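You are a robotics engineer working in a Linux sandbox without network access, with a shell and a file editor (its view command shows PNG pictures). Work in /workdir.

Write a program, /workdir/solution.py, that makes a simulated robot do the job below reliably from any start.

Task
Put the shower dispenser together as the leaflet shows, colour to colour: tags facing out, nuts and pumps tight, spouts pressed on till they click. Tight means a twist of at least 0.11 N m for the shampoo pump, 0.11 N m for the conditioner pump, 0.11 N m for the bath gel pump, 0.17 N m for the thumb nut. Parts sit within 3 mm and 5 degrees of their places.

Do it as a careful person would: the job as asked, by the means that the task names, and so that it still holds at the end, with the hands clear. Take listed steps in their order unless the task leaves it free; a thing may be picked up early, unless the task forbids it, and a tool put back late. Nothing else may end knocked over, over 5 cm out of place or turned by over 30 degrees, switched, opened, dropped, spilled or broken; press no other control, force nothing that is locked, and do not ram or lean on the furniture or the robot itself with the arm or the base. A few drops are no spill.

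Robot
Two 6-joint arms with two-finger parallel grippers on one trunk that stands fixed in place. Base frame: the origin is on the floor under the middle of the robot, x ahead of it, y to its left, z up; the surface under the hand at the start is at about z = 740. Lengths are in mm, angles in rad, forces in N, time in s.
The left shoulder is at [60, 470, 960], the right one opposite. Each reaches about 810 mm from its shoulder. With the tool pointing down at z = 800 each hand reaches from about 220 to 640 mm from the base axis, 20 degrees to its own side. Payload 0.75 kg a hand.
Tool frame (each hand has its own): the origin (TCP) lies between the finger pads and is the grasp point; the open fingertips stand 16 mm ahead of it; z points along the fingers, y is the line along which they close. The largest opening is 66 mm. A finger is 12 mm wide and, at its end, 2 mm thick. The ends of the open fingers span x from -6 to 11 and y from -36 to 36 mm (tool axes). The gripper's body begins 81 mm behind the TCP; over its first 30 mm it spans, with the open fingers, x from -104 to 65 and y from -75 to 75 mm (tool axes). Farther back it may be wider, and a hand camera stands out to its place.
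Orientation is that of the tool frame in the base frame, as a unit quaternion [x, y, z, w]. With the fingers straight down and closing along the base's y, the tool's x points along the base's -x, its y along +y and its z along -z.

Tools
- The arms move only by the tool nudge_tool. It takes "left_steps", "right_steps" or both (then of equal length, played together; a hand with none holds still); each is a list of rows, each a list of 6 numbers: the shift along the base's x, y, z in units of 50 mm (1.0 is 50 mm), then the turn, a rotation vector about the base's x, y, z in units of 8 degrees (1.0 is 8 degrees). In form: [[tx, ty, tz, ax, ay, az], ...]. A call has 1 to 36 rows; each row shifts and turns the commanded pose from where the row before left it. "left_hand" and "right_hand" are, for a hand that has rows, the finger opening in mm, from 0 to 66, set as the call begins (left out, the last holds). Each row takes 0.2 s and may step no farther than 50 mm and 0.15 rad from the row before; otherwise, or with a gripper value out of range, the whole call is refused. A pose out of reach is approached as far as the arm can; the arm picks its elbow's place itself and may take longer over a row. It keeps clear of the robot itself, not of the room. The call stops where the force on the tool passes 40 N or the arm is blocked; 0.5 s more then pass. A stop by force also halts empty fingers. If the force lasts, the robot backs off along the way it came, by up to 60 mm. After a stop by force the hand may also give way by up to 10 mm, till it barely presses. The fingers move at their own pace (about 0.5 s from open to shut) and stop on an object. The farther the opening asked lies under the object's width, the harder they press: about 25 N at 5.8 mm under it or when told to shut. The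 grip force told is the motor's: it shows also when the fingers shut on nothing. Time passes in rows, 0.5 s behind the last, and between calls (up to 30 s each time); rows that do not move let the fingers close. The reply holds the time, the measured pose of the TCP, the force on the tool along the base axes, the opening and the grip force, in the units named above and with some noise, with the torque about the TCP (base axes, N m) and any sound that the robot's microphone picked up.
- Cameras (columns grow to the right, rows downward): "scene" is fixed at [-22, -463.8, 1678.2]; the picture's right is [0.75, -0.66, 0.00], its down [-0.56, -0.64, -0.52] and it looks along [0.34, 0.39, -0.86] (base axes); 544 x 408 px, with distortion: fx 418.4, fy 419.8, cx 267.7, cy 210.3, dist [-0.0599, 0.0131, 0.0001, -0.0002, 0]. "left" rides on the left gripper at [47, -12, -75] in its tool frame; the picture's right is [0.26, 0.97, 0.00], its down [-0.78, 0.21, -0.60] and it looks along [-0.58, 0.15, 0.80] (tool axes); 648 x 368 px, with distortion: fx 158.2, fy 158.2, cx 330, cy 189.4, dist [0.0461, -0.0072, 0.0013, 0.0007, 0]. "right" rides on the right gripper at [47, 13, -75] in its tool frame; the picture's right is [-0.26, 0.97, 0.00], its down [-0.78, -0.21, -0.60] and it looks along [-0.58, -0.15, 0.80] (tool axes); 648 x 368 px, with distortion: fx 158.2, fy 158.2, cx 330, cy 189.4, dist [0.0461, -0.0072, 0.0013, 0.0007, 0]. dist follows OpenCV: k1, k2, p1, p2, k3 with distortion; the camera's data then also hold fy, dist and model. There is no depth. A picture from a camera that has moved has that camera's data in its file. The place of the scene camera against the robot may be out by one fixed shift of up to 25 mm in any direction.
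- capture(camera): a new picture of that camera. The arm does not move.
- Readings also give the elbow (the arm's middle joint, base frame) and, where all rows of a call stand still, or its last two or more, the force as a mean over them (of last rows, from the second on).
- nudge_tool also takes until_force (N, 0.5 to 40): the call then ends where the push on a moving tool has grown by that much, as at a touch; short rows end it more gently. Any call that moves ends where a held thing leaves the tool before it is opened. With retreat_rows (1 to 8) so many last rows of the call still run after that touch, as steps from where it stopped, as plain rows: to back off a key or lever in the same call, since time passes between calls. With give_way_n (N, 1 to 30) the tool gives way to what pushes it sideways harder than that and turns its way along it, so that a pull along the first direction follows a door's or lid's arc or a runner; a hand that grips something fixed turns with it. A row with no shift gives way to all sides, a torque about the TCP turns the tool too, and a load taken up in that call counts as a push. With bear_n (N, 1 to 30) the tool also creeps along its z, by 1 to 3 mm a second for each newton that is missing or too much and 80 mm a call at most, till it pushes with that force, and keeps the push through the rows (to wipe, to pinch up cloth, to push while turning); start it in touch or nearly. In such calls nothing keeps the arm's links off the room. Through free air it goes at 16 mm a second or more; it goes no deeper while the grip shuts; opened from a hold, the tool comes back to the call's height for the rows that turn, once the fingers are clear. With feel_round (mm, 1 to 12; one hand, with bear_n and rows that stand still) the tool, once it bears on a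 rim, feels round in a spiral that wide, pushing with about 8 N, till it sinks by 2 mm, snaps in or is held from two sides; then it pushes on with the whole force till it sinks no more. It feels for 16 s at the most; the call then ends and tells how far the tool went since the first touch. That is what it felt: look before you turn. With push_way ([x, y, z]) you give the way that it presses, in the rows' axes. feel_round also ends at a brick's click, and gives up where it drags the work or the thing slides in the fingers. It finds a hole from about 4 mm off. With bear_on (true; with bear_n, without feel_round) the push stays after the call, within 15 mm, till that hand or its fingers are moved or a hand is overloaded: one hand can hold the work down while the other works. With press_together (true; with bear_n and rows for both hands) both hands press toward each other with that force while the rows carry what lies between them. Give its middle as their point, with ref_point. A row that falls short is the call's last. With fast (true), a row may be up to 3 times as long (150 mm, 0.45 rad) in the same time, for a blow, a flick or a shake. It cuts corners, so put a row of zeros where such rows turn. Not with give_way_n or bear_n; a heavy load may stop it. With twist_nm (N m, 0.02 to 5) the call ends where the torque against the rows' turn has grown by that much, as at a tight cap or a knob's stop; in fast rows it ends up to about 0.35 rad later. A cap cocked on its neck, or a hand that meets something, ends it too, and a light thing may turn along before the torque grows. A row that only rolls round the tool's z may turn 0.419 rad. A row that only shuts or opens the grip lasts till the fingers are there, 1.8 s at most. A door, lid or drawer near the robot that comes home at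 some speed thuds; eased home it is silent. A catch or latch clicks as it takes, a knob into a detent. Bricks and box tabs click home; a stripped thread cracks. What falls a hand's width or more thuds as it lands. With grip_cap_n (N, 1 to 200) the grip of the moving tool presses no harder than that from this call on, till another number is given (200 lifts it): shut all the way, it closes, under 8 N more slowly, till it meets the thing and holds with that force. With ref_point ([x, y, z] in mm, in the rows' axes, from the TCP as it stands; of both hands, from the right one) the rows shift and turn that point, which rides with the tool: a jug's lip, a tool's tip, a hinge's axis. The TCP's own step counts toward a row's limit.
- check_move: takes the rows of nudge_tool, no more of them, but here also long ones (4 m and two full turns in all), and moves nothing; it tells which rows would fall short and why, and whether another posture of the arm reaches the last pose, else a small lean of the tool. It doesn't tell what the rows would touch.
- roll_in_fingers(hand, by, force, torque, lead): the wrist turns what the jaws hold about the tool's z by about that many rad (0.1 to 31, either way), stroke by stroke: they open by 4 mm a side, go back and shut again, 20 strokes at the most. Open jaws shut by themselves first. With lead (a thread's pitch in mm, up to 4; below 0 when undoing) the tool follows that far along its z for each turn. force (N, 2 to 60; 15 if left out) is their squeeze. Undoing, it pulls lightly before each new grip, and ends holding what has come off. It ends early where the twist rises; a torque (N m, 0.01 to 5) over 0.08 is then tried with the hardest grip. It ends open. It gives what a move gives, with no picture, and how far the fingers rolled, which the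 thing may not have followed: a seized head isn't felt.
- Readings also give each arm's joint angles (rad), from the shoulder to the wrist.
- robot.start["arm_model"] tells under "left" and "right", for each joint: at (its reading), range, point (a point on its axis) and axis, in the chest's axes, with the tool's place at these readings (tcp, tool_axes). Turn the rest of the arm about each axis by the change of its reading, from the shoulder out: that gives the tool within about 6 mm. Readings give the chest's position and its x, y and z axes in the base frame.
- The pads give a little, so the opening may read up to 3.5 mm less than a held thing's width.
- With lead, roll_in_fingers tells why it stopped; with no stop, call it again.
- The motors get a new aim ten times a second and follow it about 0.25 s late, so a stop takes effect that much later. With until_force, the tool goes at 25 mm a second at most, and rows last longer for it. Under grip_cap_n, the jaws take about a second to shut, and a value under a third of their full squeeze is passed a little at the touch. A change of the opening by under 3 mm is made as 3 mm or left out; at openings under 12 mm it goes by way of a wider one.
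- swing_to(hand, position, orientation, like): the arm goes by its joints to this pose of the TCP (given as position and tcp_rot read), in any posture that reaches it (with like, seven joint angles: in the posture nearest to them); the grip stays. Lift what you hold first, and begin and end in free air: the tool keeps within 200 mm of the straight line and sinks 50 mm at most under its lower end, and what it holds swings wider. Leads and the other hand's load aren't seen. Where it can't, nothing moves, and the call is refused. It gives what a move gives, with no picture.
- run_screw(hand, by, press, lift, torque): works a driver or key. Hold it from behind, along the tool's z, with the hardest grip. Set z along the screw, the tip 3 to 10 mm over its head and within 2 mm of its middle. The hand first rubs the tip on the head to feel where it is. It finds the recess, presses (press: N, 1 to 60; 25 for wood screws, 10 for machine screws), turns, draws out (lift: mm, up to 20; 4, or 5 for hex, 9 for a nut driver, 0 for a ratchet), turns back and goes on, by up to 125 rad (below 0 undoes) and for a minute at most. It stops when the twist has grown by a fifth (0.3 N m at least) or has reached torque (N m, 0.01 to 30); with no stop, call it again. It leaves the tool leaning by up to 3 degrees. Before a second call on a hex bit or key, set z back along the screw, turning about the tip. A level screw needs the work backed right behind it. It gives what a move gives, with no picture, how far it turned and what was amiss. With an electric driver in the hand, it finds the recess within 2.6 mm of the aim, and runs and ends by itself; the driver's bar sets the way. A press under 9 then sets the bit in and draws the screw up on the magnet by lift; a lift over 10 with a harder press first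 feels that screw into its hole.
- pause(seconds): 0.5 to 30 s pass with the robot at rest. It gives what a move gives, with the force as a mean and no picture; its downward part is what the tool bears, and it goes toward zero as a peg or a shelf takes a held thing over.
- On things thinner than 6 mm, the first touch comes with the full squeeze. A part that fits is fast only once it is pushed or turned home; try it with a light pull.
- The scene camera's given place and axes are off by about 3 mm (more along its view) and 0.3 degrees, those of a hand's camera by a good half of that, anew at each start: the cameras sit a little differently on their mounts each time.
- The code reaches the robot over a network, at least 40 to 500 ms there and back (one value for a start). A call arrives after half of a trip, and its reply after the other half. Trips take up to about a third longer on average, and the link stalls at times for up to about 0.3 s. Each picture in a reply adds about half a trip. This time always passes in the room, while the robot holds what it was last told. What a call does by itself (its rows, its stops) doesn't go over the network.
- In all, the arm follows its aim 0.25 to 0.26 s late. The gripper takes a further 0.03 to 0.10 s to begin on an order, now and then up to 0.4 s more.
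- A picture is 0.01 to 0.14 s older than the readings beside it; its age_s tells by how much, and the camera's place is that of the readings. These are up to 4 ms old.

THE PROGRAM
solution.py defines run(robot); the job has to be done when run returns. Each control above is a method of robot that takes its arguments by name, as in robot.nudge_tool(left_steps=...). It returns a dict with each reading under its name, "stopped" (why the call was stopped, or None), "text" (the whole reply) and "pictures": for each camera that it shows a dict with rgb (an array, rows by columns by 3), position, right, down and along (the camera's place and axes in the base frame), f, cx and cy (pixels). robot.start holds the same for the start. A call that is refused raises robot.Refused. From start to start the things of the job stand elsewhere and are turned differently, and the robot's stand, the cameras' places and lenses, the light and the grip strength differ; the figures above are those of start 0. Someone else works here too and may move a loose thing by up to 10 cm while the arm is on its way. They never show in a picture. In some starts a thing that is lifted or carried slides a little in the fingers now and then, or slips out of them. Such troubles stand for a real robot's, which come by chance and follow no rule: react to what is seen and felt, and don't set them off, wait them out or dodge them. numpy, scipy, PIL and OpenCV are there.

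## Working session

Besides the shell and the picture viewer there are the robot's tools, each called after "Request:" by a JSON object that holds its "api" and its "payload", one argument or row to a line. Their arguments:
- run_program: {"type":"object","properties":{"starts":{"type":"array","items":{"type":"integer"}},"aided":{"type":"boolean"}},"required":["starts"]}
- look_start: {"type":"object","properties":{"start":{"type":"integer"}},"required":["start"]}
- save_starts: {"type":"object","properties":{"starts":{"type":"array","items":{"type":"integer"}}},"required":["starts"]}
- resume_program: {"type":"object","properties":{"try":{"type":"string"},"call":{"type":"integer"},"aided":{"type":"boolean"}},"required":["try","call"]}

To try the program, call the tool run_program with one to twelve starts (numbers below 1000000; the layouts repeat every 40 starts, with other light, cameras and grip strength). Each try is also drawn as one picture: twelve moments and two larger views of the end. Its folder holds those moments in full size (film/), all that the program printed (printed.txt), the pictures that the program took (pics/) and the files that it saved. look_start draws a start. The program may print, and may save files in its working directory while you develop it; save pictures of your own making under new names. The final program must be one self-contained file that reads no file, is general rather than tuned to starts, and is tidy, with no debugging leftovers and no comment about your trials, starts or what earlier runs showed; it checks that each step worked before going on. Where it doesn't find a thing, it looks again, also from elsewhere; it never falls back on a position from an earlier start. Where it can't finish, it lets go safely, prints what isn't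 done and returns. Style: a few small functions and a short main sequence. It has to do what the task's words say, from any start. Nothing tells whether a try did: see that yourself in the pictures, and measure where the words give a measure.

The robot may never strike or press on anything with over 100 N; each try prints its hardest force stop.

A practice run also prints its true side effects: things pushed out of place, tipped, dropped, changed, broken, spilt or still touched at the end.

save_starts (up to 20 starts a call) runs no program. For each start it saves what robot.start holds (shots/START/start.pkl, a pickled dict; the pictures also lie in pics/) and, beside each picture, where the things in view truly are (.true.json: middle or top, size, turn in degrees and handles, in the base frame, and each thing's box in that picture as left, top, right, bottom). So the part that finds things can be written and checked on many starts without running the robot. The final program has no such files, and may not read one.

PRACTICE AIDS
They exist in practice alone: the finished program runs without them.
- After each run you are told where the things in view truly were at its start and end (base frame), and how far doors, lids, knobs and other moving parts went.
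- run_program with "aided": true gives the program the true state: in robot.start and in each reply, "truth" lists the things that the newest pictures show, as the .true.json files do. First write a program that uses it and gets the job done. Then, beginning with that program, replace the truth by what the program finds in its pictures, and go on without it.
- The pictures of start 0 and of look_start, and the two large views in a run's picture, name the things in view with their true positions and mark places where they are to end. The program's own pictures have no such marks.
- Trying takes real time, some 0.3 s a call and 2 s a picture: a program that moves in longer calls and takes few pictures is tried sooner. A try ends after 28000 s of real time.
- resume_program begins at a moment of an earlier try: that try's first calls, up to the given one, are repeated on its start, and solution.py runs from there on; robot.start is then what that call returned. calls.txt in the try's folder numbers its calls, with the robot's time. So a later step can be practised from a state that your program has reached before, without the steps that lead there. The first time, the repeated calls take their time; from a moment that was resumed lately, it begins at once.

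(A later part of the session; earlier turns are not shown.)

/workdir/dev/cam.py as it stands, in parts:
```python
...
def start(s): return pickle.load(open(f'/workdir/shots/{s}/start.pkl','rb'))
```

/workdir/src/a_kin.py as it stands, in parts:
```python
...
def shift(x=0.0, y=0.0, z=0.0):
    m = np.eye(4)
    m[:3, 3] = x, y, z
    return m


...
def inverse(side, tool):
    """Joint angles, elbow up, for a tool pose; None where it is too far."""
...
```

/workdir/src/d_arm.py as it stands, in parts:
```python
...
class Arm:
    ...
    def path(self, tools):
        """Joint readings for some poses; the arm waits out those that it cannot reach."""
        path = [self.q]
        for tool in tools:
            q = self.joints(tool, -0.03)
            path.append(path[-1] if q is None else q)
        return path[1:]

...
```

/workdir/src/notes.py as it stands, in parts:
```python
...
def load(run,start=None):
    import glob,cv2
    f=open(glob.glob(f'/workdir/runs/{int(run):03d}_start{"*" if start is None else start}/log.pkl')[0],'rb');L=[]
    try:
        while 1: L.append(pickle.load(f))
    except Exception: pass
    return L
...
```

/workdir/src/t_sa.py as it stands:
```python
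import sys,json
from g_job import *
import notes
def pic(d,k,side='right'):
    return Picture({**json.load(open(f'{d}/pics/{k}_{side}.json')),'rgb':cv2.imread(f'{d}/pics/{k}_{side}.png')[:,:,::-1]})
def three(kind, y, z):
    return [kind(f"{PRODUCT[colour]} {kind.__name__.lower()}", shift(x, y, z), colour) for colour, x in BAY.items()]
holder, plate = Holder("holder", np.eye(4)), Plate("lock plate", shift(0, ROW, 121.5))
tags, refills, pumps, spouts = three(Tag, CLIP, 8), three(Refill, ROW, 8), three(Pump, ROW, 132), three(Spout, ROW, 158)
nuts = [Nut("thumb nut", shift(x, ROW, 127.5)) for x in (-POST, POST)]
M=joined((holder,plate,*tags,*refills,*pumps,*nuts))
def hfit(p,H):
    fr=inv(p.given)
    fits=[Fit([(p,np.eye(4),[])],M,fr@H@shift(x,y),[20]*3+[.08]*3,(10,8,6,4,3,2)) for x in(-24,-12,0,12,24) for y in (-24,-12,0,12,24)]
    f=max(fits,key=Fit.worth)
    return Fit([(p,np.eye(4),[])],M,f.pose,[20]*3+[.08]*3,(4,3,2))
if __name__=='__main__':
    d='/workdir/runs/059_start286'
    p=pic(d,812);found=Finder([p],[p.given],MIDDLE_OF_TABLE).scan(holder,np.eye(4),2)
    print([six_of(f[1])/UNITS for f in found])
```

View /tmp/m339.png

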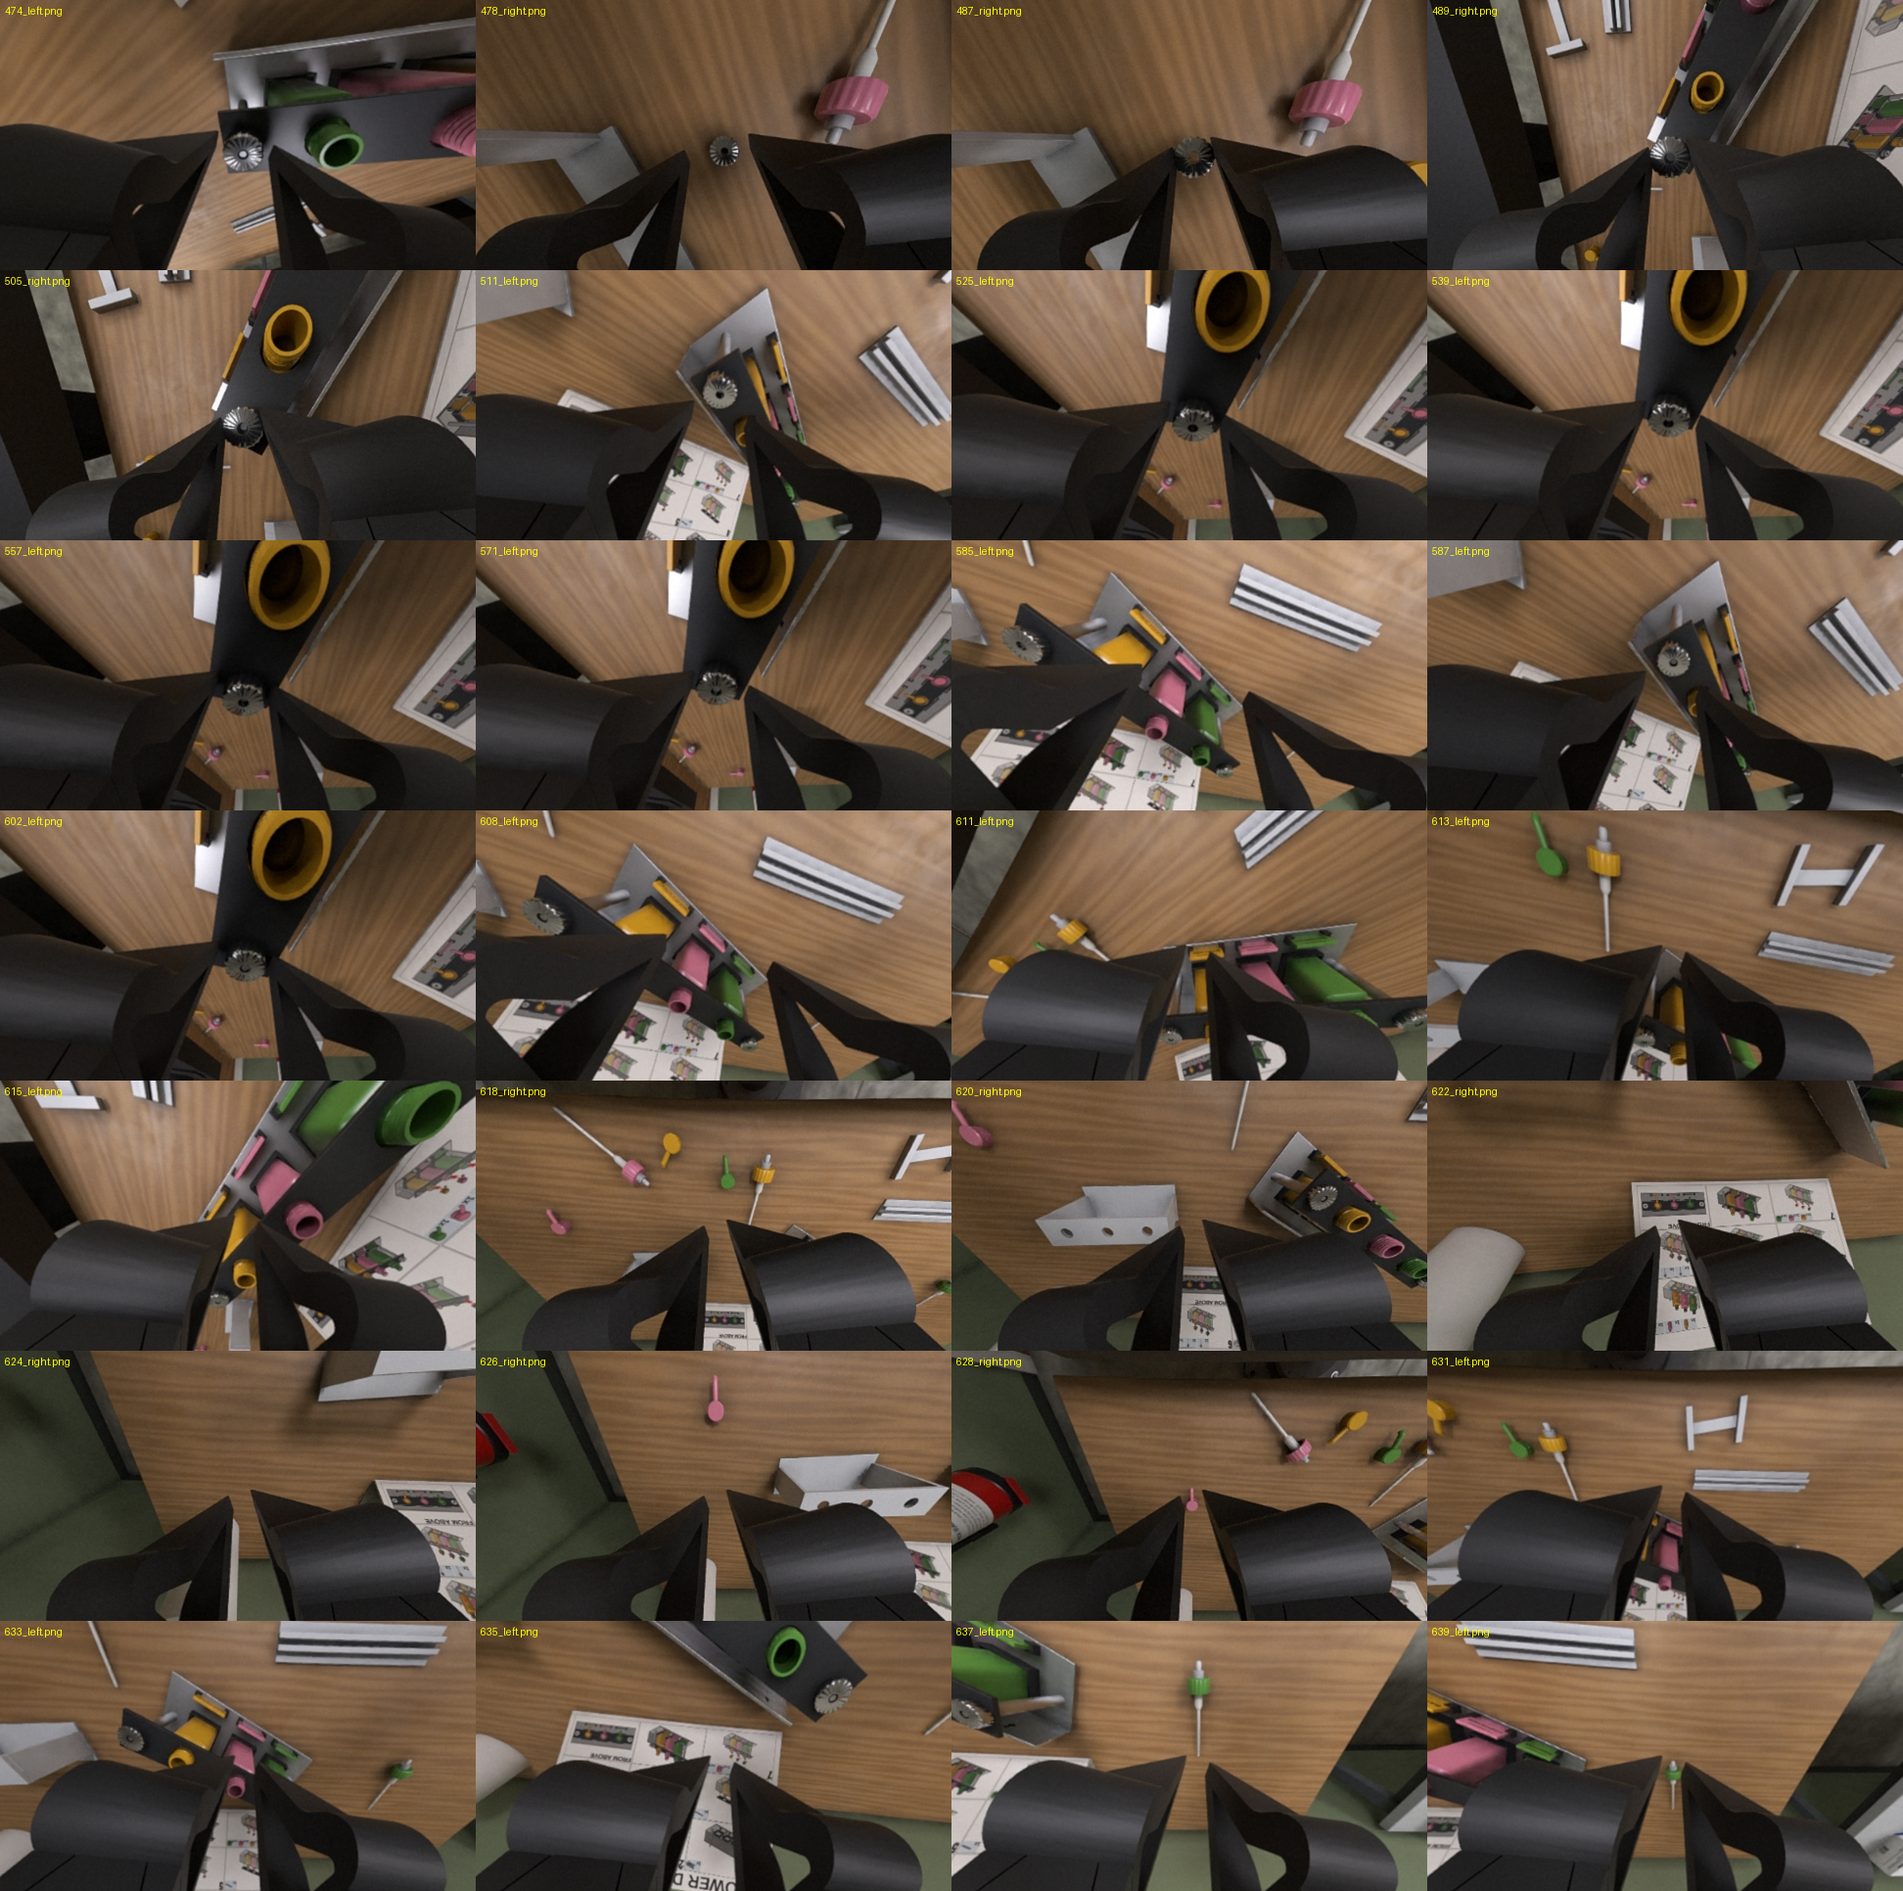

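```bash
cd /workdir/src; export OMP_NUM_THREADS=1; grep -n "JOINT_LOW\|JOINT_HIGH" a_kin.py; grep -n "missed" b_models.py; grep -n "def lose" -A5 b_models.py; sed -n 112,181p e_plan.py; grep -n "def can_drag" -A14 e_plan.py; cat > t_337.py <<'E'
from t_sa import *
import pickle,glob,os
m=shift(47,13,-75);m[:3,:3]=np.array([[-.26,.97,0],[-.78,-.21,-.6],[-.58,-.15,.8]]).T
for s,ks in ((337,[404]),(340,[int(os.path.basename(f).split('_')[0]) for f in sorted(glob.glob('/workdir/runs/060_start340/pics/[89]??_right.png'))][:22])):
  for k in ks:
    p=pic(f'/workdir/runs/060_start{s}',k);t=p.given@inv(m);print(s,k,t[:3,3].round(),'z',t[:3,2].round(2),inverse('right',t))
f=glob.glob('/workdir/shots/*/start.pkl')[0];a=pickle.load(open(f,'rb'))['arm_model']['right'];print([j['range'] for j in (a['joints'] if 'joints' in a else [])] or list(a))
for f in glob.glob('/workdir/runs/05*/notes.txt'):
    for l in open(f):
        if 'not between' in l:
            d=f.split('/')[-2];L=notes.load(int(d[:3]),d.split('start')[1]);n=int(l[1:].split()[0]);e=[x for x in L if x['n']==n][-1];side='left' if 'left_steps' in e['kw'] else 'right';print(d,l[:70].strip(),e['r'][side+'_gripper_width'],e['r'][side+'_grasp_force'])
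E
python3 t_337.py
```

```text
104:JOINT_LOW = np.array([-3.054, -1.815, CRANK + 0.17, -3.054, 0.17, -3.054])
105:JOINT_HIGH = np.array([3.054, 1.2217, 2.75, 3.054, 2.199, 3.054])
171:        self.turned, self.missed, self.done = 0.0, 0, False
179:    def missed_at(self, pose):
173:    def lose(self):
174-        """Note that the thing is not where it was thought to be."""
175-        if self.pose is not None:
176-            self.not_at.append(self.pose)
177-            self.last_seen, self.pose, self.seat = self.pose, None, None
178-
def ways_up(arm, q):
    """Stops that lead from some joint readings up into free air, ever higher."""
    yield [q]
    tool = forward(arm.side, q)
    for height in (45, 100, 170, 250):
        wrist = tool[:3, 3] - tool[:3, 2] * HAND - SHOULDER[arm.side] + height * UP
        inward = min(0, np.sqrt(max(598 ** 2 - wrist[2] ** 2, 150 ** 2)) - norm(wrist[:2])) * unit(wrist[:2])
        stop = inverse(arm.side, shift(*inward, height) @ tool)
        if stop is not None and abs(stop - q).max() < 1.8:
            yield [q, np.clip(stop, JOINT_LOW + 0.03, JOINT_HIGH - 0.03)]


def wander(arm, trees, clear, tries):
    """Grow two trees of ways by random steps till they can be joined; gives the stops from one root to the other."""
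    rng = np.random.default_rng(0)
    for k in range(tries):
        own, other = trees[k % 3 // 2], trees[1 - k % 3 // 2]
        way = own[rng.integers(len(own), size=2).max()]
        step = rng.normal(size=6) * np.repeat(rng.random(2) * [80, 0.5], 3)
        q = arm.joints(moved(arm.tool(way[-1]), step))
        if q is not None and abs(q - way[-1]).max() < 1.5 and clear([way[-1], q]):
            own += [way + up for up in islice(ways_up(arm, q), 0, None, 3) if clear(up)]
            meet = min(other, key=lambda way: norm(way[-1] - own[-1][-1]) * rng.uniform(1, 1.5))
            if clear([own[-1][-1], meet[-1]]):
                rest, stops = (own[-1] + meet[::-1])[::1 if own is trees[0] else -1], []
                while len(rest) > 1:
                    stops.append(rest[0])
                    rest = rest[max((j for j in range(2, len(rest)) if clear([rest[0], rest[j]])), default=1):]
                return stops + rest
    return None


def route(room, arm, start, goal, opening, thing=None, in_hand=None, tries=0):
    """Joint readings, one a row, that lead clear of everything from start to goal; None if none are found."""
    load = None if thing is None else load_points(thing, in_hand)
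    ends = [(forward(arm.side, q)[:3, 3], room.clearances(arm, q, opening, load)) for q in (start, goal)]
    upright = isinstance(thing, Refill) and max(tilt_of(forward(arm.side, q) @ in_hand) for q in (start, goal)) + 0.25

    @lru_cache(None)
    def leg(a, b, straight=False):
        if a > b:
            return leg(b, a) and leg(b, a)[::-1]
        rows, since = [np.array(a)], 0.0
        for q in arm.sweep(np.array(a), np.array(b), 10.5, straight) or [None]:
            if q is None or upright and tilt_of(forward(arm.side, q) @ in_hand) > upright:
                return None if straight else leg(a, b, True)
            at, free = forward(arm.side, q)[:3, 3], room.clearances(arm, q, opening, load)
            if any(free < np.minimum(*(0.7 * own + 0.06 * norm(at - end) - 1 for end, own in ends)).clip(max=12 if tries else 18)):
                return None
            since += 10.5
            if since >= min(42, 1.6 * free[1]):
                rows, since = rows + [q], 0.0
        return rows + [np.array(b)] * (since > 0)

    def clear(stops):
        return all(leg(tuple(a), tuple(b)) for a, b in zip(stops, stops[1:]))

    trees = [list(filter(clear, ways_up(arm, q))) for q in (start, goal)]
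    ways = sorted(product(enumerate(trees[0]), enumerate(trees[1])), key=lambda pair: pair[0][0] + pair[1][0])
    ways = (out + middle + into[::-1] for middle, ((_, out), (_, into)) in product(([], [home(arm, 400)], [home(arm)]), ways))
    stops = next(filter(clear, ways), None) or wander(arm, trees, clear, tries)
    return stops and [q for a, b in zip(stops, stops[1:]) for q in leg(tuple(a), tuple(b))[1:]]


# ---------------------------------------------------------------- choosing hand and grip

Hold = namedtuple("Hold", "cost arm grip width pose way then", defaults=[None] * 3)
SET_DOWN = 6.5
WIDE, NARROW = 16, 10

368:def can_drag(room, thing, hold, way):
369-    """Whether a hand can go along with a thing and what sits on it."""
370-    def then(step):
371-        return Room([(other, step @ pose if other is thing or thing.seat is not None and other.seat is not None else pose) for other, pose in room.poses])
372-    return all(then(pose @ inv(way[0])).strain(hold.arm, pose @ hold.grip, hold.width + NARROW, hold.way) < 9 for pose in way[:0:-3])
373-
374-
375-def slides(room, arms, stand, goals):
376-    """For those of some poses to which a hand can slide the pump stand: (hold, poses on the way)."""
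377-    holds = list(islice(takes(room, all_holds(arms, stand), stand, stand.pose), 30))
378-    for way in ([stand.pose, *line(stand.pose, goal, 12)] for goal in goals):
379-        yield from islice(((hold, way) for hold in holds if can_drag(room, stand, hold, way)), 1)
380-
381-
382-def stand_shifts(room, arms, stand, part):
337 404 [396. 108. 937.] z [ 0.23  0.5  -0.84] [1.02 0.82 0.81 0.08 0.94 2.89]
340 803 [ 403. -434.  812.] z [-0.65  0.17 -0.74] [0.   0.7  1.55 0.18 1.6  0.21]
340 810 [ 404. -435.  813.] z [-0.65  0.17 -0.74] [0.   0.71 1.54 0.17 1.62 0.22]
340 812 [447.  78. 977.] z [-0.03  0.69 -0.72] [0.81 0.87 0.66 0.59 1.1  2.39]
340 823 [448.  77. 930.] z [-0.06  0.7  -0.71] [0.8  0.9  0.77 0.67 1.02 2.25]
340 826 [446.  77. 927.] z [-0.08  0.69 -0.72] [0.79 0.91 0.74 0.67 1.05 2.25]
340 829 [446.  76. 927.] z [-0.08  0.69 -0.72] [0.79 0.91 0.76 0.68 1.04 2.24]
340 832 [446.  74. 927.] z [-0.05  0.69 -0.72] [0.8  0.88 0.8  0.66 1.01 2.25]
340 835 [447.  72. 927.] z [-0.07  0.7  -0.71] [0.79 0.88 0.81 0.7  1.01 2.21]
340 838 [447.  72. 927.] z [-0.08  0.68 -0.73] [0.79 0.91 0.74 0.65 1.07 2.27]
340 847 [556. -52. 809.] z [ 0.6   0.02 -0.8 ] [ 0.83  0.97  0.99 -0.62  0.81 -1.85]
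340 856 [552. -53. 803.] z [ 0.59  0.03 -0.81] [ 0.83  0.96  1.01 -0.62  0.8  -1.88]
340 866 [ 260. -111.  817.] z [-0.5   0.48 -0.72] [0.72 0.53 1.9  0.93 1.04 0.95]
340 875 [ 259. -110.  819.] z [-0.5   0.48 -0.72] [0.72 0.52 1.91 0.93 1.03 0.97]
340 877 [445.  75. 971.] z [-0.11  0.68 -0.73] [0.79 0.96 0.5  0.63 1.25 2.33]
340 894 [ 256. -114.  814.] z [-0.48  0.48 -0.73] [0.73 0.52 1.93 0.94 1.01 0.94]
340 903 [ 258. -114.  815.] z [-0.5   0.47 -0.73] [0.72 0.53 1.91 0.92 1.04 0.94]
340 911 [ 266. -111.  816.] z [-0.49  0.48 -0.73] [0.71 0.54 1.89 0.92 1.03 0.95]
340 919 [ 264. -111.  816.] z [-0.5   0.47 -0.73] [0.72 0.54 1.89 0.91 1.04 0.95]
340 921 [443.  76. 969.] z [ 0.13  0.53 -0.84] [0.89 0.87 0.61 0.26 1.14 2.92]
340 931 [447.  78. 923.] z [ 0.06  0.52 -0.85] [0.87 0.98 0.54 0.32 1.17 2.77]
340 934 [444.  76. 922.] z [ 0.04  0.51 -0.86] [0.87 0.98 0.54 0.33 1.19 2.77]
340 954 [ 325. -160.  797.] z [ 0.28 -0.23 -0.93] [ 1.04  0.51  1.83 -0.47  0.92 -1.06]
['at', 'range', 'point', 'axis', 'slides', 'tcp', 'tool_axes']
050_start121 [570 t1026 p99] TROUBLE the conditioner pump is not between the finger 22.9 22.8
053_start126 [556 t1016 p135] TROUBLE the thumb nut is not between the fingers 0.0 23.8
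054_start198 [629 t1353 p116] TROUBLE the bath gel pump is not between the fingers 13.6 27.7
057_start208 [708 t1844 p33] TROUBLE the thumb nut is not between the fingers 0.0 25.9
056_start223 [508 t991 p113] TROUBLE the thumb nut is not between the fingers 5.1 33.0
056_start223 [518 t1022 p115] TROUBLE the thumb nut is not between the fingers 5.1 32.9
```

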